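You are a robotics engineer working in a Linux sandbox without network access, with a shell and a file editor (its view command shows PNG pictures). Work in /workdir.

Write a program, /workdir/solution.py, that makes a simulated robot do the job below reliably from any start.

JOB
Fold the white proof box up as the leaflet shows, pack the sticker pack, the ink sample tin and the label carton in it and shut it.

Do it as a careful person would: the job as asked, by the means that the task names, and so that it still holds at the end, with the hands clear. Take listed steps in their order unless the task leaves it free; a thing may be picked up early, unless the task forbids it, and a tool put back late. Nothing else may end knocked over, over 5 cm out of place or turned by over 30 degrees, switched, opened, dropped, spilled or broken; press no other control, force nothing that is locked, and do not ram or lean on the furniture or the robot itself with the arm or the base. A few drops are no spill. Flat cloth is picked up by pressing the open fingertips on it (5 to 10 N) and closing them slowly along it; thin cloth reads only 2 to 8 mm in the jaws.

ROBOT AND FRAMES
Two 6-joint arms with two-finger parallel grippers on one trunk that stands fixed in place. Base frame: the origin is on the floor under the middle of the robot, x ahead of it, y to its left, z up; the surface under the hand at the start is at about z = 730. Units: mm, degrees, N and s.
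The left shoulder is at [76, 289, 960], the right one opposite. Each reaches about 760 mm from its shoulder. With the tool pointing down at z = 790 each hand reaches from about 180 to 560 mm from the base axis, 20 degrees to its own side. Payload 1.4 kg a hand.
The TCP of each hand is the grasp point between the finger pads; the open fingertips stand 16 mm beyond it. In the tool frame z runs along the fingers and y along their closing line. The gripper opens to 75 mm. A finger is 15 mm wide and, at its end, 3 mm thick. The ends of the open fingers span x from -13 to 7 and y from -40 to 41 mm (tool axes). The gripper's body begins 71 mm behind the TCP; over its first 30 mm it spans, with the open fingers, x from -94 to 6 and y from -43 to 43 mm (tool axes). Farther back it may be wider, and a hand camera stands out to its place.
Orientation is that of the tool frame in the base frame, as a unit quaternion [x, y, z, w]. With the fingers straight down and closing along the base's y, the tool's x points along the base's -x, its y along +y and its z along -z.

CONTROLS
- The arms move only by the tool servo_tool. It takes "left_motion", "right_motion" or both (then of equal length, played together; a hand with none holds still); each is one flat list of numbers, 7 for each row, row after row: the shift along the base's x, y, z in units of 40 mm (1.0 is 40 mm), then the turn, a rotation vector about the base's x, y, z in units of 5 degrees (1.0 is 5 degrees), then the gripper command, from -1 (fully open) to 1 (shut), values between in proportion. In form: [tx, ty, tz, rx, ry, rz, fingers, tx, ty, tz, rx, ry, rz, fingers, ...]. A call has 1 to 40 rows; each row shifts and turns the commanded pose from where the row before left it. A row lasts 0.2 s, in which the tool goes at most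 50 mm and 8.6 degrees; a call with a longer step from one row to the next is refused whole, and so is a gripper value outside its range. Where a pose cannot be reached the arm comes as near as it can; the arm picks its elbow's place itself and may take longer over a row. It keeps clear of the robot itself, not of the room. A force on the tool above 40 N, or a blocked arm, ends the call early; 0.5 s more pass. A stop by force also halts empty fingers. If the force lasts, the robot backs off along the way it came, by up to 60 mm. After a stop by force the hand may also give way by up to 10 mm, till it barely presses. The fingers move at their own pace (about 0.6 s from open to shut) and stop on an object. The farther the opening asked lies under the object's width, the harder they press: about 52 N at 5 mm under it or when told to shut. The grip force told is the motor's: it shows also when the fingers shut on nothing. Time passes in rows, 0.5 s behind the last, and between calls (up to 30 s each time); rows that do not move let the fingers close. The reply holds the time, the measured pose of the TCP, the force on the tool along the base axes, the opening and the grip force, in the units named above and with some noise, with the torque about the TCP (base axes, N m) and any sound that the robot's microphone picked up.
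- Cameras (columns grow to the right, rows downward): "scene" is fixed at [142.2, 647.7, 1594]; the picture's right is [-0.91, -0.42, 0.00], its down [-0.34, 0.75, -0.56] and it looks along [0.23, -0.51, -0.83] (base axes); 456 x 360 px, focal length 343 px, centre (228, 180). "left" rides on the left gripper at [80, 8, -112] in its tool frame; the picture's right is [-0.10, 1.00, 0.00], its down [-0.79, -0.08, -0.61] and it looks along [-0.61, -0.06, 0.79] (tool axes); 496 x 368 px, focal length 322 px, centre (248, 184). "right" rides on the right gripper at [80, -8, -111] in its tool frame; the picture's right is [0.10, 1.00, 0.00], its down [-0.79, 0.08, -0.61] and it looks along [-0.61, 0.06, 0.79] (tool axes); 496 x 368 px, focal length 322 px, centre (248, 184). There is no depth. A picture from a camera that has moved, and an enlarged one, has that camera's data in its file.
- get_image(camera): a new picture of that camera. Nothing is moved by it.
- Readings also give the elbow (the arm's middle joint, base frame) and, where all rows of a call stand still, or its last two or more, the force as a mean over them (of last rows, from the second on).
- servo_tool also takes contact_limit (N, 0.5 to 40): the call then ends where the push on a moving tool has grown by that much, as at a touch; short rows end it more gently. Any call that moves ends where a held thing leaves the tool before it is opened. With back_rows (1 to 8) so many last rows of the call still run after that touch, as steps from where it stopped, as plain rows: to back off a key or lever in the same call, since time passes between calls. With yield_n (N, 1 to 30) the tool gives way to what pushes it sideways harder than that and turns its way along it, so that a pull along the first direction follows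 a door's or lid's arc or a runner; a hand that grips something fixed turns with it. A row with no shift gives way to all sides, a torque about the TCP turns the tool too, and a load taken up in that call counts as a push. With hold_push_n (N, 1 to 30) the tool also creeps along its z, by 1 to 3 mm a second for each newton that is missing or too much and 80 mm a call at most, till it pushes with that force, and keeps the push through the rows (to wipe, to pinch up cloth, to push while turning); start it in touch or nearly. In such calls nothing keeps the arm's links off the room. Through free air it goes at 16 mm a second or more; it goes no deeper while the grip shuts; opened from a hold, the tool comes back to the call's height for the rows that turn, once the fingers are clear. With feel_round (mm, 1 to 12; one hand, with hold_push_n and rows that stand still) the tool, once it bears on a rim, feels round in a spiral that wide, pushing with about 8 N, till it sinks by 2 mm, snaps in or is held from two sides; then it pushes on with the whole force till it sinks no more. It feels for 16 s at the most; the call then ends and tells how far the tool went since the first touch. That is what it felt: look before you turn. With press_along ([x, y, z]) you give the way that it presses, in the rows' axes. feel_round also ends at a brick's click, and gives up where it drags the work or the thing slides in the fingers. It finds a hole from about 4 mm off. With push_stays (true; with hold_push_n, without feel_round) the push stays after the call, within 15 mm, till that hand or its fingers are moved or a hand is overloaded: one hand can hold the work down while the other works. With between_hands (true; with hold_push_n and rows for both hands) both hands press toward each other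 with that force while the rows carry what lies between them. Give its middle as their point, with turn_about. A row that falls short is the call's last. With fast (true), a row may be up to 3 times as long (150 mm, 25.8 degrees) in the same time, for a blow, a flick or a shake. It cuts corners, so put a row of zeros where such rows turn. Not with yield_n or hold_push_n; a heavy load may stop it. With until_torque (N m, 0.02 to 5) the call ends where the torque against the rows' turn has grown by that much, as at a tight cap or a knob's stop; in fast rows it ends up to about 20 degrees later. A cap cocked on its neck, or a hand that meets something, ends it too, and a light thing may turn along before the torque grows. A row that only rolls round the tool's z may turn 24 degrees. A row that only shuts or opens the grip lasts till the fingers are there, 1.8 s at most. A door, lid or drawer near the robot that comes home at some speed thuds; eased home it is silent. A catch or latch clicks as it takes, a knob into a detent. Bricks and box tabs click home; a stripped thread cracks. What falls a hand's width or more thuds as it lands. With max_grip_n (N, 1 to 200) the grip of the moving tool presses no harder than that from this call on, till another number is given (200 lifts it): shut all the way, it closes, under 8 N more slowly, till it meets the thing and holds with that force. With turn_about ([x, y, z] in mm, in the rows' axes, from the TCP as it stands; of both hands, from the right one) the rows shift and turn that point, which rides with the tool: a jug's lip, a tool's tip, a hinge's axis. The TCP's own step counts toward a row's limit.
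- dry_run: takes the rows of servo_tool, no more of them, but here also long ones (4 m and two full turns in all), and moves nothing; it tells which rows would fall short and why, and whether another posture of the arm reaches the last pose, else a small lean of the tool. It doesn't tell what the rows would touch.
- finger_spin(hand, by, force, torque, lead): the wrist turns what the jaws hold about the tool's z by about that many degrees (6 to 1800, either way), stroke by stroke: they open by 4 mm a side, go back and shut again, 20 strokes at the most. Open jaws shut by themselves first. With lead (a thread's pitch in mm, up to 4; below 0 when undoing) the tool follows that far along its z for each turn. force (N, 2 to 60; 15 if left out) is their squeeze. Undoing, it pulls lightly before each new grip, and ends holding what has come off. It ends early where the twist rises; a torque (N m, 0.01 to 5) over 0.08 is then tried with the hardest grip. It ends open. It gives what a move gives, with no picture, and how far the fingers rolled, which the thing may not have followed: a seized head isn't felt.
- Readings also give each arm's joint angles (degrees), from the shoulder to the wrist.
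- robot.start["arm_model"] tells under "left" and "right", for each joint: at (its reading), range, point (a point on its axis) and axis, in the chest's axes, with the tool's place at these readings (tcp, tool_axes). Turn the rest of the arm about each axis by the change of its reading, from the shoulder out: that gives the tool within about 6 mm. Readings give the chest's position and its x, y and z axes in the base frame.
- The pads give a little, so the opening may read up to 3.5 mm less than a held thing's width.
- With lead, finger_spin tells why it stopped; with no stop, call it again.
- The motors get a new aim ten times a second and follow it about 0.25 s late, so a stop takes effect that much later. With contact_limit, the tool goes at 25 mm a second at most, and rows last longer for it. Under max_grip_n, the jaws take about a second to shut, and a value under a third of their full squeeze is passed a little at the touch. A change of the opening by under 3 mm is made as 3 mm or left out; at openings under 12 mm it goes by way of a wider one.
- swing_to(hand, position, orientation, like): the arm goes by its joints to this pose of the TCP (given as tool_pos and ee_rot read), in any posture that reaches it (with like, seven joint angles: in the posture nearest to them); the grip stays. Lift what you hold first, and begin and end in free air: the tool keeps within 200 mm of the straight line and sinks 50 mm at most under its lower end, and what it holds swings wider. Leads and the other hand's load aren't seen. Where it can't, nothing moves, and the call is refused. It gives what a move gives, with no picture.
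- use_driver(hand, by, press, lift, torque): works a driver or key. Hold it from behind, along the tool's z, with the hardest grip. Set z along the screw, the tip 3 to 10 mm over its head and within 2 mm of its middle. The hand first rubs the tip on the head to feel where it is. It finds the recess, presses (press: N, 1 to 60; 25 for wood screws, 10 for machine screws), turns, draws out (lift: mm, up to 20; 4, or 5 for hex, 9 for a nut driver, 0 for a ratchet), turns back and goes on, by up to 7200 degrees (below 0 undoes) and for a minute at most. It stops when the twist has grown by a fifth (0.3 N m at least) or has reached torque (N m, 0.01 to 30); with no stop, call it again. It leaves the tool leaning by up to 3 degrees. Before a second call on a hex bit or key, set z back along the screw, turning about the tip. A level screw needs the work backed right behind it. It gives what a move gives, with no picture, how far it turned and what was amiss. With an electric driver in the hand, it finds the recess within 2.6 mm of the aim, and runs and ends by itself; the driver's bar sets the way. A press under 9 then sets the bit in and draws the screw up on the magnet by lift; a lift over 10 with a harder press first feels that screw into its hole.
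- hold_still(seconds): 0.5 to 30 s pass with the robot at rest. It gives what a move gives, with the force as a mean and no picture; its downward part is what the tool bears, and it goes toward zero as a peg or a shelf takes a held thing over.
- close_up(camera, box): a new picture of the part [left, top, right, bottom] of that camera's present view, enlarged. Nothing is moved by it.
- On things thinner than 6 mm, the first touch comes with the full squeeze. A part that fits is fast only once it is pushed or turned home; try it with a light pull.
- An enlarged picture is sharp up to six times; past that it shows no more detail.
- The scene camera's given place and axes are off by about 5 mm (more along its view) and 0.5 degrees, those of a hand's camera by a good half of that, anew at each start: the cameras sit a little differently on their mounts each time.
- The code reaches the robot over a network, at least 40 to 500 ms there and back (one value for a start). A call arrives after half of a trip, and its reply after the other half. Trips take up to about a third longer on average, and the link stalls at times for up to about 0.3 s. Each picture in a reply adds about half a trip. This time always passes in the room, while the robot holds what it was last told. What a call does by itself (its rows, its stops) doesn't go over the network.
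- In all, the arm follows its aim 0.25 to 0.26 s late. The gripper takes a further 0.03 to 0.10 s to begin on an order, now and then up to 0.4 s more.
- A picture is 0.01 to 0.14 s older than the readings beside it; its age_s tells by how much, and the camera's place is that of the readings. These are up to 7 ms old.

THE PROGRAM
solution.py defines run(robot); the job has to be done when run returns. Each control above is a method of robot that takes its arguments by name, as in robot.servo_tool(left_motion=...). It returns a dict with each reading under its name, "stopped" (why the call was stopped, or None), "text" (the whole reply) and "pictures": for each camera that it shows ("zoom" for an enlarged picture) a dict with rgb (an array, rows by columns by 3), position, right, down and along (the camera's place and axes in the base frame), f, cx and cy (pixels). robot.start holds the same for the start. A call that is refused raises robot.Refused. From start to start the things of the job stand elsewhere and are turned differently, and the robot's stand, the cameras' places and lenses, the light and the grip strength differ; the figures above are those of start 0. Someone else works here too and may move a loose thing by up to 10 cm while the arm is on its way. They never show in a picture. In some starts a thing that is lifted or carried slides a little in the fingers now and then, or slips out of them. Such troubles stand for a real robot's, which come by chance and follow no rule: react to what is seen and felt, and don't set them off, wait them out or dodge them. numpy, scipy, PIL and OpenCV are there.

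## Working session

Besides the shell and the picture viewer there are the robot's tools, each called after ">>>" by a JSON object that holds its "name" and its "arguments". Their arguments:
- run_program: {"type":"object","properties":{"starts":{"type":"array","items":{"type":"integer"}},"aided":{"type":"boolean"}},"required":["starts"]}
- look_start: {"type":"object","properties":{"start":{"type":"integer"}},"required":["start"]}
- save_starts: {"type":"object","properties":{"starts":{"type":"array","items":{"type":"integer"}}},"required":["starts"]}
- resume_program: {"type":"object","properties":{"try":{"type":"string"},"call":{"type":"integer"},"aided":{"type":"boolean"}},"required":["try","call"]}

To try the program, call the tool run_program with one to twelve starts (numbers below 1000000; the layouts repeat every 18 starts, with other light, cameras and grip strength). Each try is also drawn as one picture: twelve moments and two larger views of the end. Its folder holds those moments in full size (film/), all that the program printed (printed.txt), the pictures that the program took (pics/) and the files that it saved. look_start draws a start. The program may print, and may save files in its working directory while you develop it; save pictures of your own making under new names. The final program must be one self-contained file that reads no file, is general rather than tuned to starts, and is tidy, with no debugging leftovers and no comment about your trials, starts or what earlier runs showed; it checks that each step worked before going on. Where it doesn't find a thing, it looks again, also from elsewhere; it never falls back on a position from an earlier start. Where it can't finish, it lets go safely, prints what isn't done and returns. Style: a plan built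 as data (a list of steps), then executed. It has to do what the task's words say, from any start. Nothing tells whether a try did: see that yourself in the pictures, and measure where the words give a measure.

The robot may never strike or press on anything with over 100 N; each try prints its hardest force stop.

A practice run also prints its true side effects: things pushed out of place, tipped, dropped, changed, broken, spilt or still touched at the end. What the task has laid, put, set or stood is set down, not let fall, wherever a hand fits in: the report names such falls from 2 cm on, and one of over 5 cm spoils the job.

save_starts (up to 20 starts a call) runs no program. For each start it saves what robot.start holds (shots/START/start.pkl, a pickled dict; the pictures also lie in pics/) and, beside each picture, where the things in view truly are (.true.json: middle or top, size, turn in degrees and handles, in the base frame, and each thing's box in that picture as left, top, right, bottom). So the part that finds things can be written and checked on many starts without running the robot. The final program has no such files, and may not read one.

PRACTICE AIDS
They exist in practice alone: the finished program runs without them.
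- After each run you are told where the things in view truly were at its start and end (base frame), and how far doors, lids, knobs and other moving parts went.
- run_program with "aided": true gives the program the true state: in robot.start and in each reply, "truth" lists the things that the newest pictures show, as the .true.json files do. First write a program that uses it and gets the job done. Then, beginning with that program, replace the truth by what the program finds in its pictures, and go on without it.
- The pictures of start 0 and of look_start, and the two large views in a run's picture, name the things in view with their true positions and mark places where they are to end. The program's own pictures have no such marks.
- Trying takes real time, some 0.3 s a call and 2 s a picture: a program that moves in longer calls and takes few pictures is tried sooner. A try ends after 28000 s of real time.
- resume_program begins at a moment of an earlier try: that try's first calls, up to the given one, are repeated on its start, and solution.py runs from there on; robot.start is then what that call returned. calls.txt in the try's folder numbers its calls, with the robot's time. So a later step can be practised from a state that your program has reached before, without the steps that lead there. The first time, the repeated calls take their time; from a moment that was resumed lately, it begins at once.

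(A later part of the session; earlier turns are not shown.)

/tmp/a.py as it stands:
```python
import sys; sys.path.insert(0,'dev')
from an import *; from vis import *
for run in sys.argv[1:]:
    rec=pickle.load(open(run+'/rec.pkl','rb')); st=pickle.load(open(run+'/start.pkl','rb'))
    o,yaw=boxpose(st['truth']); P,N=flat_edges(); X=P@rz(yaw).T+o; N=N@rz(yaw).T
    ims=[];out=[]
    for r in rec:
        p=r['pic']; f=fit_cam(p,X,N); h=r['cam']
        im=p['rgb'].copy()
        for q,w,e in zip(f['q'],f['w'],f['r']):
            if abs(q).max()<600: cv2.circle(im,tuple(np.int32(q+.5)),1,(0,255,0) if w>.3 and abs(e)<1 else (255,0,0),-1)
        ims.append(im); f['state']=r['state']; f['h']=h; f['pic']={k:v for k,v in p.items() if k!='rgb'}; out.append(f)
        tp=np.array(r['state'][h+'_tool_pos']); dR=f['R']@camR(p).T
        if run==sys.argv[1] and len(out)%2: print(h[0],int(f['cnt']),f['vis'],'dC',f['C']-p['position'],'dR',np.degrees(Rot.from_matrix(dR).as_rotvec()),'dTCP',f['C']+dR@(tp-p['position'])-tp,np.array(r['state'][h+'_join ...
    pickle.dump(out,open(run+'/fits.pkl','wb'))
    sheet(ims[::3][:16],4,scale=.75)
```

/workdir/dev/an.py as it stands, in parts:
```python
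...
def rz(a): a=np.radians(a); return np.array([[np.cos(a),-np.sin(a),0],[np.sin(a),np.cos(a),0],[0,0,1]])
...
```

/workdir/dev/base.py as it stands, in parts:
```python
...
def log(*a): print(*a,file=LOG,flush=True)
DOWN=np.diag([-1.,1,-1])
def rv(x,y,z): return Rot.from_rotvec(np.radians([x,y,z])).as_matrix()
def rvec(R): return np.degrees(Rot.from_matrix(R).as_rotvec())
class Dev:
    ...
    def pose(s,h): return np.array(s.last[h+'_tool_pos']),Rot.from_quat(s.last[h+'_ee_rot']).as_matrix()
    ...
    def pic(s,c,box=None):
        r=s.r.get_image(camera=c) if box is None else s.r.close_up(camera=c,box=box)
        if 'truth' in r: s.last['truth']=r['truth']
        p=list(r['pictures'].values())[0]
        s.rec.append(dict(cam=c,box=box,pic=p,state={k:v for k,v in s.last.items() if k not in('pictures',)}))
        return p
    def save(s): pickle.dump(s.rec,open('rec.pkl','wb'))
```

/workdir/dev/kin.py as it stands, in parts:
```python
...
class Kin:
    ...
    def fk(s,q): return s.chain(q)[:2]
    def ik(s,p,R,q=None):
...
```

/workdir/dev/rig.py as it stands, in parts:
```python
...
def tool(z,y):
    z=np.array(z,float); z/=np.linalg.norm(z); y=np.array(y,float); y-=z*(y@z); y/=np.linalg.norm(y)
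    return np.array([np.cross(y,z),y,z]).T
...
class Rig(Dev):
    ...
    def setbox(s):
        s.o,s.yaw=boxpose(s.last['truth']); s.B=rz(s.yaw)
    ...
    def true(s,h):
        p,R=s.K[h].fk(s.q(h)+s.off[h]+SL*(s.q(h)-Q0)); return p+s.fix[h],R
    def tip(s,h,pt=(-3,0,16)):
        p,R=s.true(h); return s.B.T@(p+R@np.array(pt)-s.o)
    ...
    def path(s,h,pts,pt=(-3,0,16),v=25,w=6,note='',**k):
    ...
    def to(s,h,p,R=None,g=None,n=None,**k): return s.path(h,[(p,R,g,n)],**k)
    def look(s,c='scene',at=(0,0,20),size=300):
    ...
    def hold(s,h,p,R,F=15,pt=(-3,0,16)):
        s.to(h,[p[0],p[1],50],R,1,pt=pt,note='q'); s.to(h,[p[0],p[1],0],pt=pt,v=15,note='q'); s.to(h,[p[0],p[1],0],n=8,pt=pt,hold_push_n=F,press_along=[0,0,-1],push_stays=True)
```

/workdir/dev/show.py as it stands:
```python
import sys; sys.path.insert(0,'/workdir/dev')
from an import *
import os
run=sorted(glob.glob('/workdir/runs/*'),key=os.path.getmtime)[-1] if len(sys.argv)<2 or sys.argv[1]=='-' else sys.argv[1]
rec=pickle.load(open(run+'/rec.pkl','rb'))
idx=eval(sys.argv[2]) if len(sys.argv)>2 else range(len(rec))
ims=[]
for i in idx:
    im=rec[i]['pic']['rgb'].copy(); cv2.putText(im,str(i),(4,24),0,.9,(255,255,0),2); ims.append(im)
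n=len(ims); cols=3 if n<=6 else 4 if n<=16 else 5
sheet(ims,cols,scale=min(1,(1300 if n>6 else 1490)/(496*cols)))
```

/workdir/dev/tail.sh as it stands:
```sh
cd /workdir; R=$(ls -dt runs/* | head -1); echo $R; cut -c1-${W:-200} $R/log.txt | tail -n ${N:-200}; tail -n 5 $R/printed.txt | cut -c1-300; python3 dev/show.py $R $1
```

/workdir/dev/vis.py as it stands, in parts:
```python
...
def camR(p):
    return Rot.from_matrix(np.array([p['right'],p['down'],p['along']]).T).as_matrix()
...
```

>>> {"name": "run_program", "arguments": {"starts": [13], "aided": true}}

```text
start 13: the program crashed; ended at 23 s after 17 calls; force stops 0; side effects: proof box is still touched; picture: runs/011_start13/film.png
truly, at the start (base frame, mm): white proof box middle [362.0, 59.0, 731.0], turned -11.0 degrees; sticker pack middle [306.0, -268.0, 749.0], turned -82.0 degrees; white proof box inside top [362.0, 61.0, 733.0], turned -11.0 degrees; ink sample tin middle [394.0, -265.0, 753.0], turned -85.0 degrees; label carton middle [483.0, -249.0, 752.0], turned -89.0 degrees; white proof box left side middle [247.0, 81.0, 731.0], turned to 0.0 degrees (shut 90.0, open 0.0); proofs board middle [398.0, -260.0, 737.0], turned -85.0 degrees; white proof box left front ear middle [226.0, -29.0, 731.0], turned to -0.0 degrees (shut 90.0, open 0.0); white proof box front wall middle [340.0, -51.0, 731.0], turned to -0.0 degrees (shut 90.0, open 0.0); white proof box inner wall middle [330.0, -106.0, 731.0], turned to -0.0 degrees (shut 90.0, open 0.0); white proof box wall top middle [335.0, -79.0, 731.0], turned to -0.0 degrees (shut 90.0, open 0.0); white proof box left back ear middle [269.0, 190.0, 731.0], turned to 0.0 degrees (shut 90.0, open 0.0); white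 proof box back wall middle [383.0, 169.0, 731.0], turned to -0.0 degrees (shut 90.0, open 0.0); white proof box right side middle [476.0, 37.0, 731.0], turned to 0.0 degrees (shut 90.0, open 0.0); white proof box right front ear middle [455.0, -74.0, 731.0], turned to -0.0 degrees (shut 90.0, open 0.0); white proof box right back ear middle [497.0, 146.0, 731.0], turned to 0.0 degrees (shut 90.0, open 0.0)
truly, at the end (base frame, mm): white proof box middle [363.0, 59.0, 731.0], turned -11.0 degrees; sticker pack middle [306.0, -268.0, 749.0], turned -82.0 degrees; white proof box inside top [363.0, 61.0, 733.0], turned -11.0 degrees; ink sample tin middle [394.0, -265.0, 753.0], turned -85.0 degrees; label carton middle [483.0, -249.0, 752.0], turned -89.0 degrees; white proof box left back ear middle [270.0, 192.0, 732.0], turned to 0.0 degrees (shut 90.0, open 0.0); white proof box front wall middle [340.0, -50.0, 732.0], turned to 0.0 degrees (shut 90.0, open 0.0); white proof box left side middle [248.0, 83.0, 732.0], turned to 1.2 degrees (shut 90.0, open 0.0); white proof box right side middle [477.0, 36.0, 732.0], turned to 0.0 degrees (shut 90.0, open 0.0); white proof box right front ear middle [454.0, -74.0, 732.0], turned to 0.0 degrees (shut 90.0, open 0.0); white proof box wall top middle [335.0, -78.0, 732.0], turned to -0.0 degrees (shut 90.0, open 0.0); white proof box inner wall middle [329.0, -105.0, 732.0], turned to -0.0 degrees (shut 90.0, open 0.0); white proof box back wall middle [385.0, 169.0, 731.0], turned to 0.0 degrees (shut 90.0, open 0.0); white proof box left front ear middle [226.0, -28.0, 732.0], turned to 0.0 degrees (shut 90.0, open 0.0); white proof box right back ear middle [499.0, 145.0, 732.0], turned to 0.0 degrees (shut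 90.0, open 0.0); white proof box lid middle [406.0, 273.0, 731.0], turned to -0.0 degrees (shut 90.0, open 0.0)
truly, parts that move: white proof box left side turns from 90 (shut) to 0 (open) degrees: 0 at the start, 0 to 1.2 on the way, 1.2 at the end; white proof box left front ear turns from 90 (shut) to 0 (open) degrees: -0 at the start, -0 to -0 on the way, 0 at the end; white proof box front wall turns from 90 (shut) to 0 (open) degrees: -0 at the start, -0 to -0 on the way, 0 at the end; white proof box inner wall turns from 90 (shut) to 0 (open) degrees: -0 at the start, -0 to -0 on the way, -0 at the end; white proof box wall top turns from 90 (shut) to 0 (open) degrees: -0 at the start, -0 to -0 on the way, -0 at the end; white proof box left back ear turns from 90 (shut) to 0 (open) degrees: 0 at the start, 0 to 0 on the way, 0 at the end; white proof box back wall turns from 90 (shut) to 0 (open) degrees: -0 at the start, -0 to -0 on the way, 0 at the end; white proof box right side turns from 90 (shut) to 0 (open) degrees: 0 at the start, 0 to 0 on the way, 0 at the end
Traceback (most recent call last):
  File "solution.py", line 6, in run
    try: go(d)
         ~~^^^
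  File "solution.py", line 22, in go
    d.to('left',[-160,60,22],note='q'); d.look('left'); d.setbox()
    ~~~~^^^^^^^^^^^^^^^^^^^^^^^^^^^^^^
  File "/workdir/dev/rig.py", line 57, in to
    def to(s,h,p,R=None,g=None,n=None,**k): return s.path(h,[(p,R,g,n)],**k)
                                                   ~~~~~~^^^^^^^^^^^^^^^^^^^
  File "/workdir/dev/rig.py", line 54, in path
    if 'out of reach' in r['text']: log(extra); raise RuntimeError('reach')
                                                ^^^^^^^^^^^^^^^^^^^^^^^^^^^
RuntimeError: reach
```

```bash
sh /workdir/dev/tail.sh
```

```text
runs/011_start13
4 r  aim [ 40. -50.   0.] at [ 43.3 -46.9  -3.1] F [-1.2 -0.6 12.9] w 0.0 
    pic 0 [362.0, 59.0, 731.0] -11.0 0 
8 l  aim [-135.   60.    0.] at [-146.6   60.3   -0.6] F [-4.6  0.5  3.2] w 0.0 
9 l  aim [-115.   60.    2.] at [-139.8   62.3    0.6] F [-6.1  0.4  1.9] w 0.0 
    pic 1 [362.0, 59.0, 731.0] -11.0 0 
[-1.6, -2.8, 17.6]
11 l  aim [-115.   60.    7.] at [-139.    62.9    1.5] F [-3.  -1.4 -2.4] w 0.0 
    pic 2 [362.0, 59.0, 731.0] -11.0 0 LS=1
13 l  aim [-115.   60.   12.] at [-127.2   62.2    6.1] F [ 0.6 -1.7 -3.2] w 0.0 
    pic 3 [363.0, 59.0, 731.0] -11.0 0 LS=1
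15 l  aim [-115.   60.   20.] at [-118.9   59.8   17.5] F [-2.2 -0.  -1.1] w 0.0 
    pic 4 [363.0, 59.0, 731.0] -11.0 0 LS=1
["left hand out of reach, approached as far as the arm can: row 2 (row 2: the arm would meet the robot's body; short by 6.0 mm and 0.0 degrees)"]
                                                   ~~~~~~^^^^^^^^^^^^^^^^^^^
  File "/workdir/dev/rig.py", line 54, in path
    if 'out of reach' in r['text']: log(extra); raise RuntimeError('reach')
                                                ^^^^^^^^^^^^^^^^^^^^^^^^^^^
RuntimeError: reach
```

```bash
cd /workdir; cat > solution.py <<'E'
import sys,os
sys.path.insert(0,'/workdir/dev')
from rig import *
def run(robot):
    d=Rig(robot,13)
    try: go(d)
    finally: d.save()
def go(d):
    Rl=tool([0,-.3,-1],[1,0,0])
    d.to('left',[-100,170,150],Rl,1,note='q')
    Rr=rz(55)@rv(0,11,0)@DOWN
    d.hold('right',[-20,-60],Rr,6)
    d.to('right',d.tip('right')+[75,0,-5],v=10); d.to('right',d.tip('right')+[0,0,30],note='q')
    d.look('right'); d.setbox()
    d.hold('right',[10,-70],Rr,25)
    pt=(-3,-37.5,16)
    for lean,push in ((.15,-115),(.4,-115)):
        R=tool([lean,-.2,-1],[1,0,0])
        d.to('left',[-150,60,60],R,-1,note='q',pt=pt); d.to('left',[-150,60,-2],note='q',pt=pt)
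        d.to('left',[-135,60,0],v=3,pt=pt)
        d.to('left',[push,60,2],v=3,pt=pt)
        d.look('left'); log(d.last['right_contact_force'])
        for zz in (7,12,20):
            d.to('left',[push,60,zz],v=3,pt=pt); d.look('left')
        if d.ang['LS']>5: break
        d.to('left',[-150,60,22],note='q',pt=pt); d.look('left'); d.setbox()
    else: return
    for a in (30,50,70,90,110,130):
        t=np.radians(a); p=np.array([-91.5-38*np.cos(t)-3,60,min(30,38*np.sin(t)-5)])
        d.to('left',p,v=8,pt=pt); d.look('left')
        d.to('left',[-140,60,max(2,p[2]-25)],v=10,note='q',pt=pt); d.look('left')
E
```

```text
(no output)
```

>>> {"name": "run_program", "arguments": {"starts": [13], "aided": true}}

```text
start 13: the program ran to its end; ended at 42 s after 36 calls; force stops 0; side effects: proof box is still touched; picture: runs/012_start13/film.png
truly, at the start (base frame, mm): white proof box middle [362.0, 59.0, 731.0], turned -11.0 degrees; sticker pack middle [306.0, -268.0, 749.0], turned -82.0 degrees; white proof box inside top [362.0, 61.0, 733.0], turned -11.0 degrees; ink sample tin middle [394.0, -265.0, 753.0], turned -85.0 degrees; label carton middle [483.0, -249.0, 752.0], turned -89.0 degrees; white proof box left side middle [247.0, 81.0, 731.0], turned to 0.0 degrees (shut 90.0, open 0.0); proofs board middle [398.0, -260.0, 737.0], turned -85.0 degrees; white proof box left front ear middle [226.0, -29.0, 731.0], turned to -0.0 degrees (shut 90.0, open 0.0); white proof box front wall middle [340.0, -51.0, 731.0], turned to -0.0 degrees (shut 90.0, open 0.0); white proof box inner wall middle [330.0, -106.0, 731.0], turned to -0.0 degrees (shut 90.0, open 0.0); white proof box wall top middle [335.0, -79.0, 731.0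], turned to -0.0 degrees (shut 90.0, open 0.0); white proof box left back ear middle [269.0, 190.0, 731.0], turned to 0.0 degrees (shut 90.0, open 0.0); white proof box back wall middle [383.0, 169.0, 731.0], turned to -0.0 degrees (shut 90.0, open 0.0); white proof box right side middle [476.0, 37.0, 731.0], turned to 0.0 degrees (shut 90.0, open 0.0); white proof box right front ear middle [455.0, -74.0, 731.0], turned to -0.0 degrees (shut 90.0, open 0.0); white proof box right back ear middle [497.0, 146.0, 731.0], turned to 0.0 degrees (shut 90.0, open 0.0)
truly, at the end (base frame, mm): white proof box middle [400.0, 48.0, 731.0], turned -6.0 degrees; sticker pack middle [306.0, -268.0, 749.0], turned -82.0 degrees; white proof box inside top [400.0, 50.0, 733.0], turned -6.0 degrees; ink sample tin middle [394.0, -265.0, 753.0], turned -85.0 degrees; label carton middle [483.0, -249.0, 752.0], turned -89.0 degrees; white proof box front wall middle [388.0, -63.0, 732.0], turned to 0.0 degrees (shut 90.0, open 0.0); white proof box left back ear middle [295.0, 171.0, 732.0], turned to 0.0 degrees (shut 90.0, open 0.0); white proof box wall top middle [385.0, -91.0, 732.0], turned to -0.0 degrees (shut 90.0, open 0.0); white proof box left side middle [283.0, 60.0, 731.0], turned to -0.0 degrees (shut 90.0, open 0.0); white proof box inner wall middle [382.0, -119.0, 732.0], turned to -0.0 degrees (shut 90.0, open 0.0); white proof box right front ear middle [504.0, -76.0, 732.0], turned to 0.0 degrees (shut 90.0, open 0.0); white proof box right side middle [516.0, 36.0, 732.0], turned to 0.0 degrees (shut 90.0, open 0.0); white proof box left front ear middle [272.0, -52.0, 732.0], turned to 0.0 degrees (shut 90.0, open 0.0); white proof box back wall middle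 [411.0, 159.0, 731.0], turned to 0.0 degrees (shut 90.0, open 0.0); white proof box left lid wing middle [316.0, 279.0, 732.0], turned to 0.0 degrees (shut 90.0, open 0.0); white proof box lid middle [422.0, 265.0, 731.0], turned to -0.0 degrees (shut 90.0, open 0.0)
truly, parts that move: white proof box left side turns from 90 (shut) to 0 (open) degrees: 0 at the start, 0 to 0.5 on the way, -0 at the end; white proof box left front ear turns from 90 (shut) to 0 (open) degrees: -0 at the start, -0 to -0 on the way, 0 at the end; white proof box front wall turns from 90 (shut) to 0 (open) degrees: -0 at the start, -0 to -0 on the way, 0 at the end; white proof box inner wall turns from 90 (shut) to 0 (open) degrees: -0 at the start, -0 to -0 on the way, -0 at the end; white proof box wall top turns from 90 (shut) to 0 (open) degrees: -0 at the start, -0 to -0 on the way, -0 at the end; white proof box left back ear turns from 90 (shut) to 0 (open) degrees: 0 at the start, 0 to 0 on the way, 0 at the end; white proof box back wall turns from 90 (shut) to 0 (open) degrees: -0 at the start, -0 to -0 on the way, 0 at the end; white proof box right side turns from 90 (shut) to 0 (open) degrees: 0 at the start, 0 to 0 on the way, 0 at the end
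```

```bash
sh /workdir/dev/tail.sh
```

```text
runs/012_start13
4 r  aim [-20. -60.   0.] at [-17.7 -58.3  -0.3] F [-1.8 -3.4  5.2] w 0.0 
5 r  aim [ 57.3 -58.3  -5.3] at [ 35.8 -61.8  -1. ] F [-6.2 -5.6  6.2] w 0.0 
    pic 0 [399.0, 48.0, 732.0] -6.0 0 
10 r  aim [ 10. -70.   0.] at [  8.6 -66.6  -4.3] F [-3.1 -1.7 17. ] w 0.0 
13 l  aim [-135.   60.    0.] at [-140.4   60.2    0.7] F [-2.1 -0.   0.4] w 74.9 
14 l  aim [-115.   60.    2.] at [-139.6   66.7   -0.4] F [-5.   1.4 -0.1] w 74.9 
    pic 1 [399.0, 48.0, 731.0] -6.0 0 
[-2.5, -0.7, 21.9]
16 l  aim [-115.   60.    7.] at [-139.5   66.6    0.6] F [-1.8 -1.  -1.7] w 74.9 
    pic 2 [399.0, 48.0, 731.0] -6.0 0 
18 l  aim [-115.   60.   12.] at [-125.    62.9    8. ] F [-0.6  0.  -1.4] w 74.9 
    pic 3 [399.0, 48.0, 731.0] -6.0 0 
20 l  aim [-115.   60.   20.] at [-119.6   60.1   15.9] F [ 0.   0.  -1.8] w 74.9 
    pic 4 [399.0, 48.0, 731.0] -6.0 0 
    pic 5 [399.0, 48.0, 731.0] -6.0 0 
26 l  aim [-135.   60.    0.] at [-140.4   60.1    1.3] F [-0.4  1.2  2.8] w 74.9 
27 l  aim [-115.   60.    2.] at [-138.1   64.7   -0.1] F [-6.9  0.2  6.9] w 74.9 
    pic 6 [399.0, 48.0, 731.0] -6.0 0 
[-1.4, 0.4, 22.4]
29 l  aim [-115.   60.    7.] at [-138.2   65.5    0.4] F [-4.1  0.6  1.7] w 74.9 
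    pic 7 [400.0, 48.0, 731.0] -6.0 0 
31 l  aim [-115.   60.   12.] at [-137.4   65.6    2. ] F [-3.3  0.2 -1.9] w 74.9 
    pic 8 [400.0, 48.0, 731.0] -6.0 0 
33 l  aim [-115.   60.   20.] at [-121.8   61.7   14.9] F [-0.4 -0.2 -2. ] w 74.9 
    pic 9 [400.0, 48.0, 731.0] -6.0 0 
    pic 10 [400.0, 48.0, 731.0] -6.0 0 
```

```bash
cd /workdir; cat > dev/calrun.py <<'E'
from base import *
from kin import *
def run(robot):
    d=Dev(robot); rng=np.random.default_rng(2)
    b=[t for t in robot.start['truth'] if t['name']=='white proof box'][0]; c=np.array(b['centre'])
    for h,m in (('left',1),('right',-1)):
        K=Kin(robot.start,h); n=0; q=K.at
        if h=='left': d.go('right',[250,-450,1000],rv(0,0,-20)@DOWN)
        while n<14:
            R=rv(0,0,-m*30+rng.uniform(-85,85))@rv(rng.uniform(-35,35),rng.uniform(-30,35),0)@DOWN
            al=R@[-.61,0,.79]
            if al[2]>-.55: continue
            tgt=c+[rng.uniform(-40,40),rng.uniform(-90,90),0]
            C=tgt-(al+.2*R@[.79,0,.61])*rng.uniform(220,400); p=C-R@[80,0,-112]
            if p[2]<800 or p[0]<260 or p[0]>520 or C[0]<200: continue
            p0,R0=d.cmd[h]; okk=True; qq=q
            for f in np.linspace(0,1,8)[1:]:
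                qq,e=K.ik(p0+f*(p-p0),rv(*(f*rvec(R@R0.T)))@R0,qq)
                if e>.5: okk=False;break
            if not okk: continue
            q=qq; n+=1
            r=d.go(h,p,R)
            if 'out of reach' in r['text']: d.cmd[h]=d.pose(h)
            d.go(h,n=1); d.pic(h)
        if h=='left':
            d.go('left',[300,300,950],DOWN); d.go('left',[250,550,1000],rv(0,0,40)@DOWN); d.go('right',[330,-200,950],DOWN)
    pickle.dump({k:v for k,v in robot.start.items()},open('start.pkl','wb'))
    d.save()
E
cat > solution.py <<'E'
import sys,os
sys.path.insert(0,'/workdir/dev')
from calrun import *
E
```

```text
(no output)
```

>>> {"name": "run_program", "arguments": {"starts": [9], "aided": true}}

```text
start 9: the program ran to its end; ended at 112 s after 88 calls; force stops 0; side effects: none; picture: runs/013_start9/film.png
truly, at the start (base frame, mm): white proof box middle [474.0, 153.0, 731.0], turned -15.0 degrees; sticker pack middle [500.0, -378.0, 749.0], turned 29.0 degrees; white proof box inside top [475.0, 154.0, 733.0], turned -15.0 degrees; ink sample tin middle [466.0, -297.0, 753.0], turned 26.0 degrees; label carton middle [419.0, -220.0, 752.0], turned 22.0 degrees; white proof box left front ear middle [333.0, 74.0, 731.0], turned to -0.0 degrees (shut 90.0, open 0.0); white proof box inner wall middle [432.0, -10.0, 731.0], turned to -0.0 degrees (shut 90.0, open 0.0); white proof box wall top middle [439.0, 17.0, 731.0], turned to -0.0 degrees (shut 90.0, open 0.0); white proof box left side middle [362.0, 182.0, 731.0], turned to 0.0 degrees (shut 90.0, open 0.0); white proof box front wall middle [446.0, 45.0, 731.0], turned to -0.0 degrees (shut 90.0, open 0.0); proofs board middle [460.0, -294.0, 737.0], turned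 26.0 degrees; white proof box left back ear middle [390.0, 290.0, 731.0], turned to 0.0 degrees (shut 90.0, open 0.0); white proof box right front ear middle [559.0, 14.0, 731.0], turned to -0.0 degrees (shut 90.0, open 0.0); white proof box back wall middle [503.0, 261.0, 731.0], turned to -0.0 degrees (shut 90.0, open 0.0); white proof box right side middle [587.0, 123.0, 731.0], turned to 0.0 degrees (shut 90.0, open 0.0)
truly, at the end (base frame, mm): white proof box middle [474.0, 153.0, 731.0], turned -15.0 degrees; sticker pack middle [500.0, -378.0, 749.0], turned 29.0 degrees; white proof box inside top [475.0, 154.0, 733.0], turned -15.0 degrees; ink sample tin middle [466.0, -297.0, 753.0], turned 26.0 degrees; label carton middle [419.0, -220.0, 752.0], turned 22.0 degrees; white proof box left front ear middle [333.0, 74.0, 731.0], turned to -0.0 degrees (shut 90.0, open 0.0); white proof box wall top middle [439.0, 17.0, 731.0], turned to -0.0 degrees (shut 90.0, open 0.0); white proof box front wall middle [446.0, 45.0, 731.0], turned to -0.0 degrees (shut 90.0, open 0.0); white proof box inner wall middle [432.0, -10.0, 731.0], turned to -0.0 degrees (shut 90.0, open 0.0); white proof box left side middle [362.0, 182.0, 731.0], turned to 0.0 degrees (shut 90.0, open 0.0); white proof box right front ear middle [559.0, 14.0, 731.0], turned to -0.0 degrees (shut 90.0, open 0.0); white proof box right side middle [587.0, 123.0, 731.0], turned to 0.0 degrees (shut 90.0, open 0.0); white proof box left back ear middle [390.0, 290.0, 731.0], turned to 0.0 degrees (shut 90.0, open 0.0); white proof box back wall middle [503.0, 261.0, 731.0], turned to -0.0 degrees (shut 90.0, open 0.0); white proof box right back ear middle [615.0, 231.0, 731.0], turned to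 0.0 degrees (shut 90.0, open 0.0); white proof box left lid wing middle [428.0, 394.0, 731.0], turned to 0.0 degrees (shut 90.0, open 0.0)
truly, parts that move: white proof box left front ear turns from 90 (shut) to 0 (open) degrees: -0 at the start, -0 to -0 on the way, -0 at the end; white proof box inner wall turns from 90 (shut) to 0 (open) degrees: -0 at the start, -0 to -0 on the way, -0 at the end; white proof box wall top turns from 90 (shut) to 0 (open) degrees: -0 at the start, -0 to -0 on the way, -0 at the end; white proof box left side turns from 90 (shut) to 0 (open) degrees: 0 at the start, 0 to 0 on the way, 0 at the end; white proof box front wall turns from 90 (shut) to 0 (open) degrees: -0 at the start, -0 to -0 on the way, -0 at the end; white proof box left back ear turns from 90 (shut) to 0 (open) degrees: 0 at the start, 0 to 0 on the way, 0 at the end; white proof box right front ear turns from 90 (shut) to 0 (open) degrees: -0 at the start, -0 to -0 on the way, -0 at the end; white proof box back wall turns from 90 (shut) to 0 (open) degrees: -0 at the start, -0 to -0 on the way, -0 at the end
```

```bash
cd /workdir; R=$(ls -dt runs/* | head -1); python3 /tmp/a.py $R >/dev/null; cat > dev/calfit.py <<'E'
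import sys; sys.path.insert(0,'/workdir/dev')
from an import *; from vis import *; from kin import *
from scipy.optimize import least_squares
SL=np.array([-.15,-.27,-.89,-1.1,.14,0])/50; Q0=np.array([40,20,95,55,90,0])
try: cal=pickle.load(open('/workdir/dev/cal2.pkl','rb'))
except: cal={}
for run in sys.argv[1:]:
  st=pickle.load(open(run+'/start.pkl','rb')); fits=pickle.load(open(run+'/fits.pkl','rb'))
  for h in ('left','right'):
    K=Kin(st,h); F=[f for f in fits if f['h']==h]
    Q=np.array([np.array(f['state'][h+'_joint angles'])[J] for f in F])
    def res(x):
        out=[]
        for f,q in zip(F,Q):
            a,B=K.fk(q); a2,B2=K.fk(q+x[:6]+SL*(q-Q0)); D=B2@B.T
            p=f['pic']; C=a2+x[6:9]+D@(p['position']-a)+B2@x[9:12]; R=D@camR(p)@Rot.from_rotvec(np.radians(x[12:])).as_matrix()
            r=np.r_[C-f['C'],np.degrees(Rot.from_matrix(f['R'].T@R).as_rotvec())]
            H=np.linalg.inv(np.linalg.inv(f['H'])*1+np.diag([.3**2]*3+[.08**2]*3))
            out.append(np.linalg.cholesky(H).T@r)
        return np.r_[np.concatenate(out),x/np.r_[.5,.7,.7,4,4,4,20,20,10,2,2,1.5,.3,.3,.3]]
    s=least_squares(res,np.zeros(15),loss='soft_l1'); print(run,h,s.x,s.cost)
    cal[int(run.split('start')[1]),h]=s.x
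pickle.dump(cal,open('/workdir/dev/cal2.pkl','wb'))
E
python3 dev/calfit.py $R runs/006_start11 runs/006_start13
sed -i "s#^SL=np#CAL={k:v[:9] for k,v in pickle.load(open('/workdir/dev/cal2.pkl','rb')).items()}\nSL=np#" dev/rig.py
cat > solution.py <<'E'
import sys,os
sys.path.insert(0,'/workdir/dev')
from rig import *
def run(robot):
    d=Rig(robot,9)
    try: go(d)
    finally: d.save()
def go(d):
    d.to('left',[-100,170,150],tool([0,-.3,-1],[1,0,0]),1,note='q')
    Rr=rz(59)@rv(0,5,0)@DOWN
    d.hold('right',[-30,-70],Rr,6)
    d.to('right',d.tip('right')+[-75,-40,-3],v=10); d.to('right',d.tip('right')+[0,0,30],note='q')
    d.look(); d.setbox()
    d.hold('right',[20,-60],rz(59)@rv(0,11,0)@DOWN,20)
    d.look()
E
```

```text
runs/013_start9 left [ -0.5  -0.7   0.6  -4.3  -1.2  -0.  -15.5   0.3  -1.5  -0.3  -0.3   2.1  -0.2   0.3   0.2] 43.4904667147694
runs/013_start9 right [-0.7 -0.5 -0.5  2.8 -1.6 -4.2  7.8  3.  -9.6 -6.1  0.5  3.2 -0.  -0.3 -0.3] 50.27093081277513
runs/006_start11 left [ -0.   -1.1   1.    5.    0.1  -1.4  22.   -2.9 -10.2  -2.5  -1.5  -0.7  -0.1   0.1   0.2] 58.99577729317758
runs/006_start11 right [ 0.1 -0.6  1.1  0.4  1.8 -1.9  4.5  6.4 -5.5 -4.   1.2 -0.4  0.3 -0.  -0.1] 88.99881294877443
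runs/006_start13 left [-0.3 -0.5  1.   0.8  1.1 -0.7  5.1 -4.9 -3.9 -1.8 -2.8  0.5 -0.   0.1  0.2] 88.78210088255068
runs/006_start13 right [-0.2 -0.9  1.1  3.2  0.6 -4.4 15.2  7.4 -8.1 -1.8  0.5  0.8  0.  -0.2 -0.2] 92.39798065026282
```

>>> {"name": "run_program", "arguments": {"starts": [9], "aided": true}}

```text
start 9: the program crashed; ended at 4 s after 1 calls; force stops 0; side effects: none; picture: runs/014_start9/film.png
truly, at the start (base frame, mm): white proof box middle [474.0, 153.0, 731.0], turned -15.0 degrees; sticker pack middle [500.0, -378.0, 749.0], turned 29.0 degrees; white proof box inside top [475.0, 154.0, 733.0], turned -15.0 degrees; ink sample tin middle [466.0, -297.0, 753.0], turned 26.0 degrees; label carton middle [419.0, -220.0, 752.0], turned 22.0 degrees; white proof box left front ear middle [333.0, 74.0, 731.0], turned to -0.0 degrees (shut 90.0, open 0.0); white proof box inner wall middle [432.0, -10.0, 731.0], turned to -0.0 degrees (shut 90.0, open 0.0); white proof box wall top middle [439.0, 17.0, 731.0], turned to -0.0 degrees (shut 90.0, open 0.0); white proof box left side middle [362.0, 182.0, 731.0], turned to 0.0 degrees (shut 90.0, open 0.0); white proof box front wall middle [446.0, 45.0, 731.0], turned to -0.0 degrees (shut 90.0, open 0.0); proofs board middle [460.0, -294.0, 737.0], turned 26.0 degrees; white proof box left back ear middle [390.0, 290.0, 731.0], turned to 0.0 degrees (shut 90.0, open 0.0); white proof box right front ear middle [559.0, 14.0, 731.0], turned to -0.0 degrees (shut 90.0, open 0.0); white proof box back wall middle [503.0, 261.0, 731.0], turned to -0.0 degrees (shut 90.0, open 0.0); white proof box right side middle [587.0, 123.0, 731.0], turned to 0.0 degrees (shut 90.0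, open 0.0)
truly, at the end (base frame, mm): white proof box middle [474.0, 153.0, 731.0], turned -15.0 degrees; sticker pack middle [500.0, -378.0, 749.0], turned 29.0 degrees; white proof box inside top [475.0, 154.0, 733.0], turned -15.0 degrees; ink sample tin middle [466.0, -297.0, 753.0], turned 26.0 degrees; label carton middle [419.0, -220.0, 752.0], turned 22.0 degrees; white proof box left lid wing middle [428.0, 394.0, 731.0], turned to 0.0 degrees (shut 90.0, open 0.0); white proof box left back ear middle [390.0, 290.0, 731.0], turned to 0.0 degrees (shut 90.0, open 0.0); white proof box lid middle [530.0, 364.0, 731.0], turned to 0.0 degrees (shut 90.0, open 0.0); white proof box back wall middle [503.0, 261.0, 731.0], turned to -0.0 degrees (shut 90.0, open 0.0); white proof box lid flap middle [556.0, 463.0, 731.0], turned to 0.0 degrees (shut 90.0, open 0.0); white proof box left side middle [362.0, 182.0, 731.0], turned to 0.0 degrees (shut 90.0, open 0.0); white proof box right lid wing middle [634.0, 340.0, 731.0], turned to 0.0 degrees (shut 90.0, open 0.0); white proof box right back ear middle [615.0, 231.0, 731.0], turned to 0.0 degrees (shut 90.0, open 0.0); proofs board middle [460.0, -294.0, 737.0], turned 26.0 degrees; white proof box right side middle [587.0, 123.0, 731.0], turned to 0.0 degrees (shut 90.0, open 0.0); white proof box left front ear middle [333.0, 74.0, 731.0], turned to -0.0 degrees (shut 90.0, open 0.0)
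truly, parts that move: white proof box left front ear turns from 90 (shut) to 0 (open) degrees: -0 at the start, -0 to -0 on the way, -0 at the end; white proof box inner wall turns from 90 (shut) to 0 (open) degrees: -0 at the start, -0 to -0 on the way, -0 at the end; white proof box wall top turns from 90 (shut) to 0 (open) degrees: -0 at the start, -0 to -0 on the way, -0 at the end; white proof box left side turns from 90 (shut) to 0 (open) degrees: 0 at the start, 0 to 0 on the way, 0 at the end; white proof box front wall turns from 90 (shut) to 0 (open) degrees: -0 at the start, -0 to -0 on the way, -0 at the end; white proof box left back ear turns from 90 (shut) to 0 (open) degrees: 0 at the start, 0 to 0 on the way, 0 at the end; white proof box right front ear turns from 90 (shut) to 0 (open) degrees: -0 at the start, -0 to -0 on the way, -0 at the end; white proof box back wall turns from 90 (shut) to 0 (open) degrees: -0 at the start, -0 to -0 on the way, -0 at the end
Traceback (most recent call last):
  File "solution.py", line 6, in run
    try: go(d)
         ~~^^^
  File "solution.py", line 11, in go
    d.hold('right',[-30,-70],Rr,6)
    ~~~~~~^^^^^^^^^^^^^^^^^^^^^^^^
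  File "/workdir/dev/rig.py", line 83, in hold
    s.to(h,[p[0],p[1],50],R,1,pt=pt,note='q'); s.to(h,[p[0],p[1],0],pt=pt,v=15,note='q'); s.to(h,[p[0],p[1],0],n=8,pt=pt,hold_push_n=F,press_along=[0,0,-1],push_stays=True)
    ~~~~^^^^^^^^^^^^^^^^^^^^^^^^^^^^^^^^^^^^^
  File "/workdir/dev/rig.py", line 58, in to
    def to(s,h,p,R=None,g=None,n=None,**k): return s.path(h,[(p,R,g,n)],**k)
                                                   ~~~~~~^^^^^^^^^^^^^^^^^^^
  File "/workdir/dev/rig.py", line 48, in path
    rows,aim,cmd=s.mk(h,s.conv(h,pts,pt),v,w)
                 ~~~~^^^^^^^^^^^^^^^^^^^^^^^^
  File "/workdir/dev/rig.py", line 35, in mk
    if e>1: log('UNREACH',h,q,e); raise RuntimeError('unreach')
                                  ^^^^^^^^^^^^^^^^^^^^^^^^^^^^^
RuntimeError: unreach
```

```bash
sh /workdir/dev/tail.sh
```

```text
runs/014_start9
UNREACH right [41.9 68.1 27.5 86.  89.2  7.8] 12.96267015241019
                 ~~~~^^^^^^^^^^^^^^^^^^^^^^^^
  File "/workdir/dev/rig.py", line 35, in mk
    if e>1: log('UNREACH',h,q,e); raise RuntimeError('unreach')
                                  ^^^^^^^^^^^^^^^^^^^^^^^^^^^^^
RuntimeError: unreachTraceback (most recent call last):
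  File "/workdir/dev/show.py", line 11, in <module>
    sheet(ims,cols,scale=min(1,(1300 if n>6 else 1490)/(496*cols)))
    ~~~~~^^^^^^^^^^^^^^^^^^^^^^^^^^^^^^^^^^^^^^^^^^^^^^^^^^^^^^^^^^
  File "/workdir/dev/an.py", line 16, in sheet
    h=max(i.shape[0] for i in ims); w=max(i.shape[1] for i in ims)
ValueError: max() iterable argument is empty
```

View /tmp/m.png

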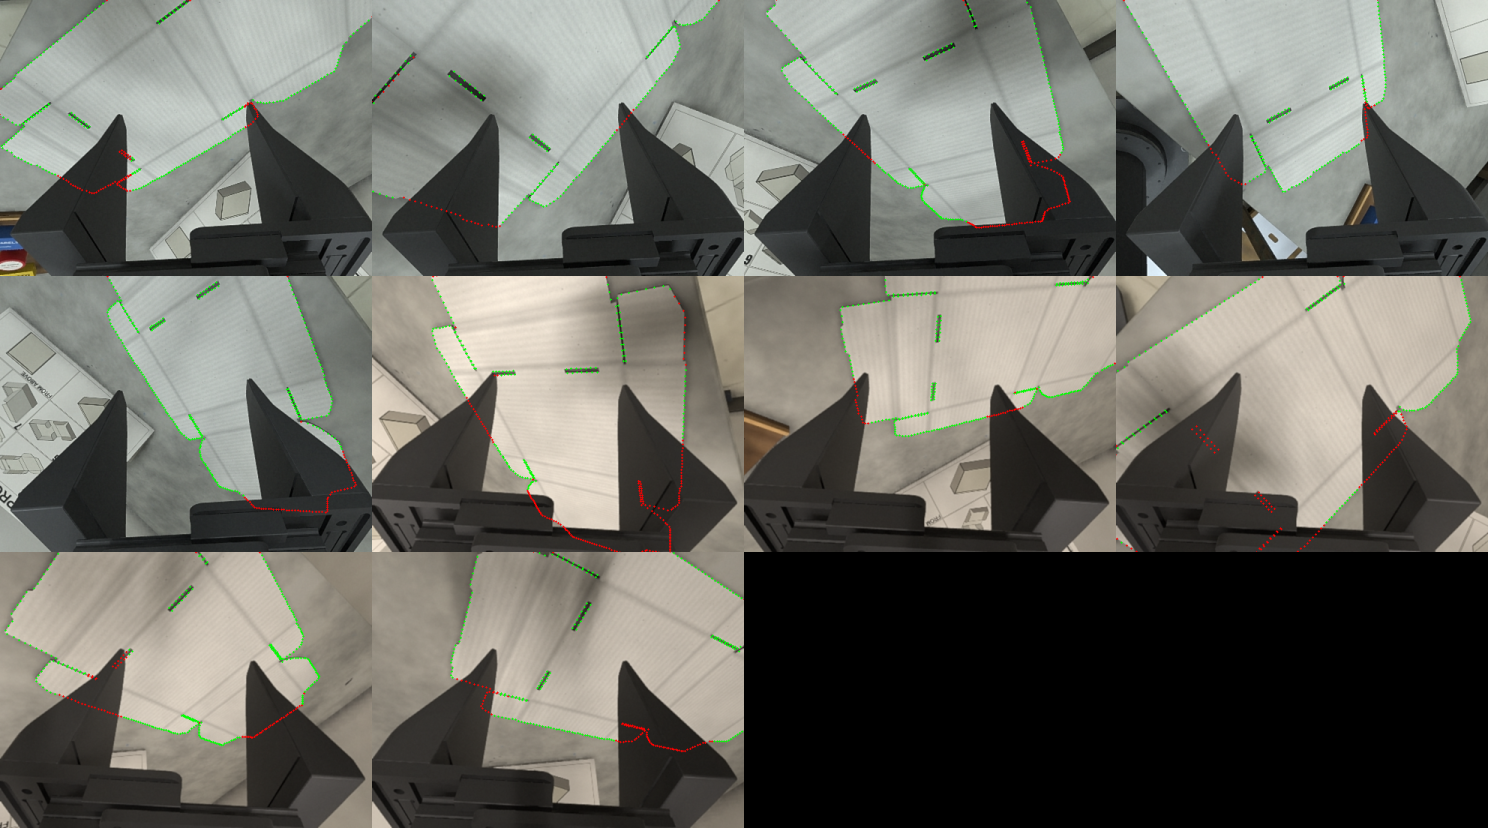

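```bash
cd /workdir; cat > dev/mock.py <<'E'
import sys,os,pickle,json,runpy; sys.path.insert(0,'/workdir/dev')
from kin import *
s=int(sys.argv[1]); st=pickle.load(open(f'/workdir/shots/{s}/start.pkl','rb'))
th={}
for c in ['scene','left','right']:
    for t in json.load(open(f'/workdir/shots/{s}/pics/000_{c}.true.json'))['things']: th[t['name']]=t
st['truth']=list(th.values())
class M:
    start=st
    def __init__(s):
        s.K={h:Kin(st,h) for h in('left','right')}; s.q={h:k.at for h,k in s.K.items()}; s.c={h:k.fk(k.at) for h,k in s.K.items()}; s.w={'left':75,'right':75}
    def servo_tool(s,**k):
        out=dict(stopped=None,text='',time=0)
        for h in s.K:
            for r in np.reshape(k.get(h+'_motion',[]),(-1,7)):
                assert np.linalg.norm(r[:3])*40<=50 and np.linalg.norm(r[3:6])*5<=8.6,r
                p,R=s.c[h]; s.c[h]=(p+r[:3]*40,Rot.from_rotvec(np.radians(r[3:6]*5)).as_matrix()@R); s.q[h],e=s.K[h].ik(*s.c[h],s.q[h]); s.w[h]=37.5*(1-r[6])
            q=s.q[h]; out.update({h+'_tool_pos':s.c[h][0],h+'_ee_rot':Rot.from_matrix(s.c[h][1]).as_quat(),h+'_joint angles':np.insert(q,2,0),h+'_contact_force':[0,0,0],h+'_gripper_width':s.w[h],h+'_wrist_torque':[0,0,0]})
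        return out
    def get_image(s,camera): return dict(pictures={camera:st['pictures'][camera]},truth=st['truth'])
    def close_up(s,camera,box): return s.get_image(camera)
os.chdir('/tmp'); runpy.run_path('/workdir/solution.py')['run'](M()); print('mock ok')
E
cat > solution.py <<'E'
import sys,os
sys.path.insert(0,'/workdir/dev')
from rig import *
def run(robot):
    d=Rig(robot,9)
    try: go(d)
    finally: d.save()
def go(d):
    Rr=rz(-10)@rv(0,11,0)@DOWN
    d.hold('left',[0,60],Rr,6)
    d.to('left',d.tip('left')+[-55,-120,-3],v=10); d.to('left',d.tip('left')+[0,0,60],note='q')
    d.to('left',[-100,120,150],tool([0,-.3,-1],[1,0,0]),1,note='q')
    d.look(); d.setbox()
    d.hold('right',[-10,-70],rz(59)@rv(0,5,0)@DOWN,20)
    d.look()
E
python3 dev/mock.py 9 2>&1 | tail -3; tail -3 /tmp/log.txt
```

```text
    if e>1: log('UNREACH',h,q,e); raise RuntimeError('unreach')
                                  ^^^^^^^^^^^^^^^^^^^^^^^^^^^^^
RuntimeError: unreach
UNREACH left [ 13.2  87.7  24.   86.   92.2 -11.3] 37.85162989894602
```

>>> {"name": "run_program", "arguments": {"starts": [9], "aided": true}}

```text
start 9: the program crashed; ended at 0 s after 0 calls; force stops 0; side effects: none; picture: runs/015_start9/film.png
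truly, at the start (base frame, mm): white proof box middle [474.0, 153.0, 731.0], turned -15.0 degrees; sticker pack middle [500.0, -378.0, 749.0], turned 29.0 degrees; white proof box inside top [475.0, 154.0, 733.0], turned -15.0 degrees; ink sample tin middle [466.0, -297.0, 753.0], turned 26.0 degrees; label carton middle [419.0, -220.0, 752.0], turned 22.0 degrees; white proof box left front ear middle [333.0, 74.0, 731.0], turned to -0.0 degrees (shut 90.0, open 0.0); white proof box inner wall middle [432.0, -10.0, 731.0], turned to -0.0 degrees (shut 90.0, open 0.0); white proof box wall top middle [439.0, 17.0, 731.0], turned to -0.0 degrees (shut 90.0, open 0.0); white proof box left side middle [362.0, 182.0, 731.0], turned to 0.0 degrees (shut 90.0, open 0.0); white proof box front wall middle [446.0, 45.0, 731.0], turned to -0.0 degrees (shut 90.0, open 0.0); proofs board middle [460.0, -294.0, 737.0], turned 26.0 degrees; white proof box left back ear middle [390.0, 290.0, 731.0], turned to 0.0 degrees (shut 90.0, open 0.0); white proof box right front ear middle [559.0, 14.0, 731.0], turned to -0.0 degrees (shut 90.0, open 0.0); white proof box back wall middle [503.0, 261.0, 731.0], turned to -0.0 degrees (shut 90.0, open 0.0); white proof box right side middle [587.0, 123.0, 731.0], turned to 0.0 degrees (shut 90.0, open 0.0)
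truly, at the end (base frame, mm): white proof box middle [474.0, 153.0, 731.0], turned -15.0 degrees; sticker pack middle [500.0, -378.0, 749.0], turned 29.0 degrees; white proof box inside top [475.0, 154.0, 733.0], turned -15.0 degrees; ink sample tin middle [466.0, -297.0, 753.0], turned 26.0 degrees; label carton middle [419.0, -220.0, 752.0], turned 22.0 degrees; white proof box left front ear middle [333.0, 74.0, 731.0], turned to -0.0 degrees (shut 90.0, open 0.0); white proof box inner wall middle [432.0, -10.0, 731.0], turned to -0.0 degrees (shut 90.0, open 0.0); white proof box wall top middle [439.0, 17.0, 731.0], turned to -0.0 degrees (shut 90.0, open 0.0); white proof box left side middle [362.0, 182.0, 731.0], turned to 0.0 degrees (shut 90.0, open 0.0); white proof box front wall middle [446.0, 45.0, 731.0], turned to -0.0 degrees (shut 90.0, open 0.0); proofs board middle [460.0, -294.0, 737.0], turned 26.0 degrees; white proof box left back ear middle [390.0, 290.0, 731.0], turned to 0.0 degrees (shut 90.0, open 0.0); white proof box right front ear middle [559.0, 14.0, 731.0], turned to -0.0 degrees (shut 90.0, open 0.0); white proof box back wall middle [503.0, 261.0, 731.0], turned to -0.0 degrees (shut 90.0, open 0.0); white proof box right side middle [587.0, 123.0, 731.0], turned to 0.0 degrees (shut 90.0, open 0.0)
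truly, parts that move: white proof box left front ear turns from 90 (shut) to 0 (open) degrees: -0 at the start, -0 to -0 on the way, -0 at the end; white proof box inner wall turns from 90 (shut) to 0 (open) degrees: -0 at the start, -0 to -0 on the way, -0 at the end; white proof box wall top turns from 90 (shut) to 0 (open) degrees: -0 at the start, -0 to -0 on the way, -0 at the end; white proof box left side turns from 90 (shut) to 0 (open) degrees: 0 at the start, 0 to 0 on the way, 0 at the end; white proof box front wall turns from 90 (shut) to 0 (open) degrees: -0 at the start, -0 to -0 on the way, -0 at the end; white proof box left back ear turns from 90 (shut) to 0 (open) degrees: 0 at the start, 0 to 0 on the way, 0 at the end; white proof box right front ear turns from 90 (shut) to 0 (open) degrees: -0 at the start, -0 to -0 on the way, -0 at the end; white proof box back wall turns from 90 (shut) to 0 (open) degrees: -0 at the start, -0 to -0 on the way, -0 at the end
Traceback (most recent call last):
  File "solution.py", line 6, in run
    try: go(d)
         ~~^^^
  File "solution.py", line 10, in go
    d.hold('left',[0,60],Rr,6)
    ~~~~~~^^^^^^^^^^^^^^^^^^^^
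  File "/workdir/dev/rig.py", line 83, in hold
    s.to(h,[p[0],p[1],50],R,1,pt=pt,note='q'); s.to(h,[p[0],p[1],0],pt=pt,v=15,note='q'); s.to(h,[p[0],p[1],0],n=8,pt=pt,hold_push_n=F,press_along=[0,0,-1],push_stays=True)
    ~~~~^^^^^^^^^^^^^^^^^^^^^^^^^^^^^^^^^^^^^
  File "/workdir/dev/rig.py", line 58, in to
    def to(s,h,p,R=None,g=None,n=None,**k): return s.path(h,[(p,R,g,n)],**k)
                                                   ~~~~~~^^^^^^^^^^^^^^^^^^^
  File "/workdir/dev/rig.py", line 48, in path
    rows,aim,cmd=s.mk(h,s.conv(h,pts,pt),v,w)
                 ~~~~^^^^^^^^^^^^^^^^^^^^^^^^
  File "/workdir/dev/rig.py", line 35, in mk
    if e>1: log('UNREACH',h,q,e); raise RuntimeError('unreach')
                                  ^^^^^^^^^^^^^^^^^^^^^^^^^^^^^
RuntimeError: unreach
```

```bash
sh /workdir/dev/tail.sh; tail -2 $(ls -dt /workdir/runs/* | head -1)/calls.txt
```

```text
runs/015_start9
UNREACH left [ 13.2  87.7  24.   86.   92.2 -11.3] 37.85162989894602
                 ~~~~^^^^^^^^^^^^^^^^^^^^^^^^
  File "/workdir/dev/rig.py", line 35, in mk
    if e>1: log('UNREACH',h,q,e); raise RuntimeError('unreach')
                                  ^^^^^^^^^^^^^^^^^^^^^^^^^^^^^
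RuntimeError: unreachTraceback (most recent call last):
  File "/workdir/dev/show.py", line 11, in <module>
    sheet(ims,cols,scale=min(1,(1300 if n>6 else 1490)/(496*cols)))
    ~~~~~^^^^^^^^^^^^^^^^^^^^^^^^^^^^^^^^^^^^^^^^^^^^^^^^^^^^^^^^^^
  File "/workdir/dev/an.py", line 16, in sheet
    h=max(i.shape[0] for i in ims); w=max(i.shape[1] for i in ims)
ValueError: max() iterable argument is empty
tail: cannot open '/workdir/runs/015_start9/calls.txt' for reading: No such file or directory
```

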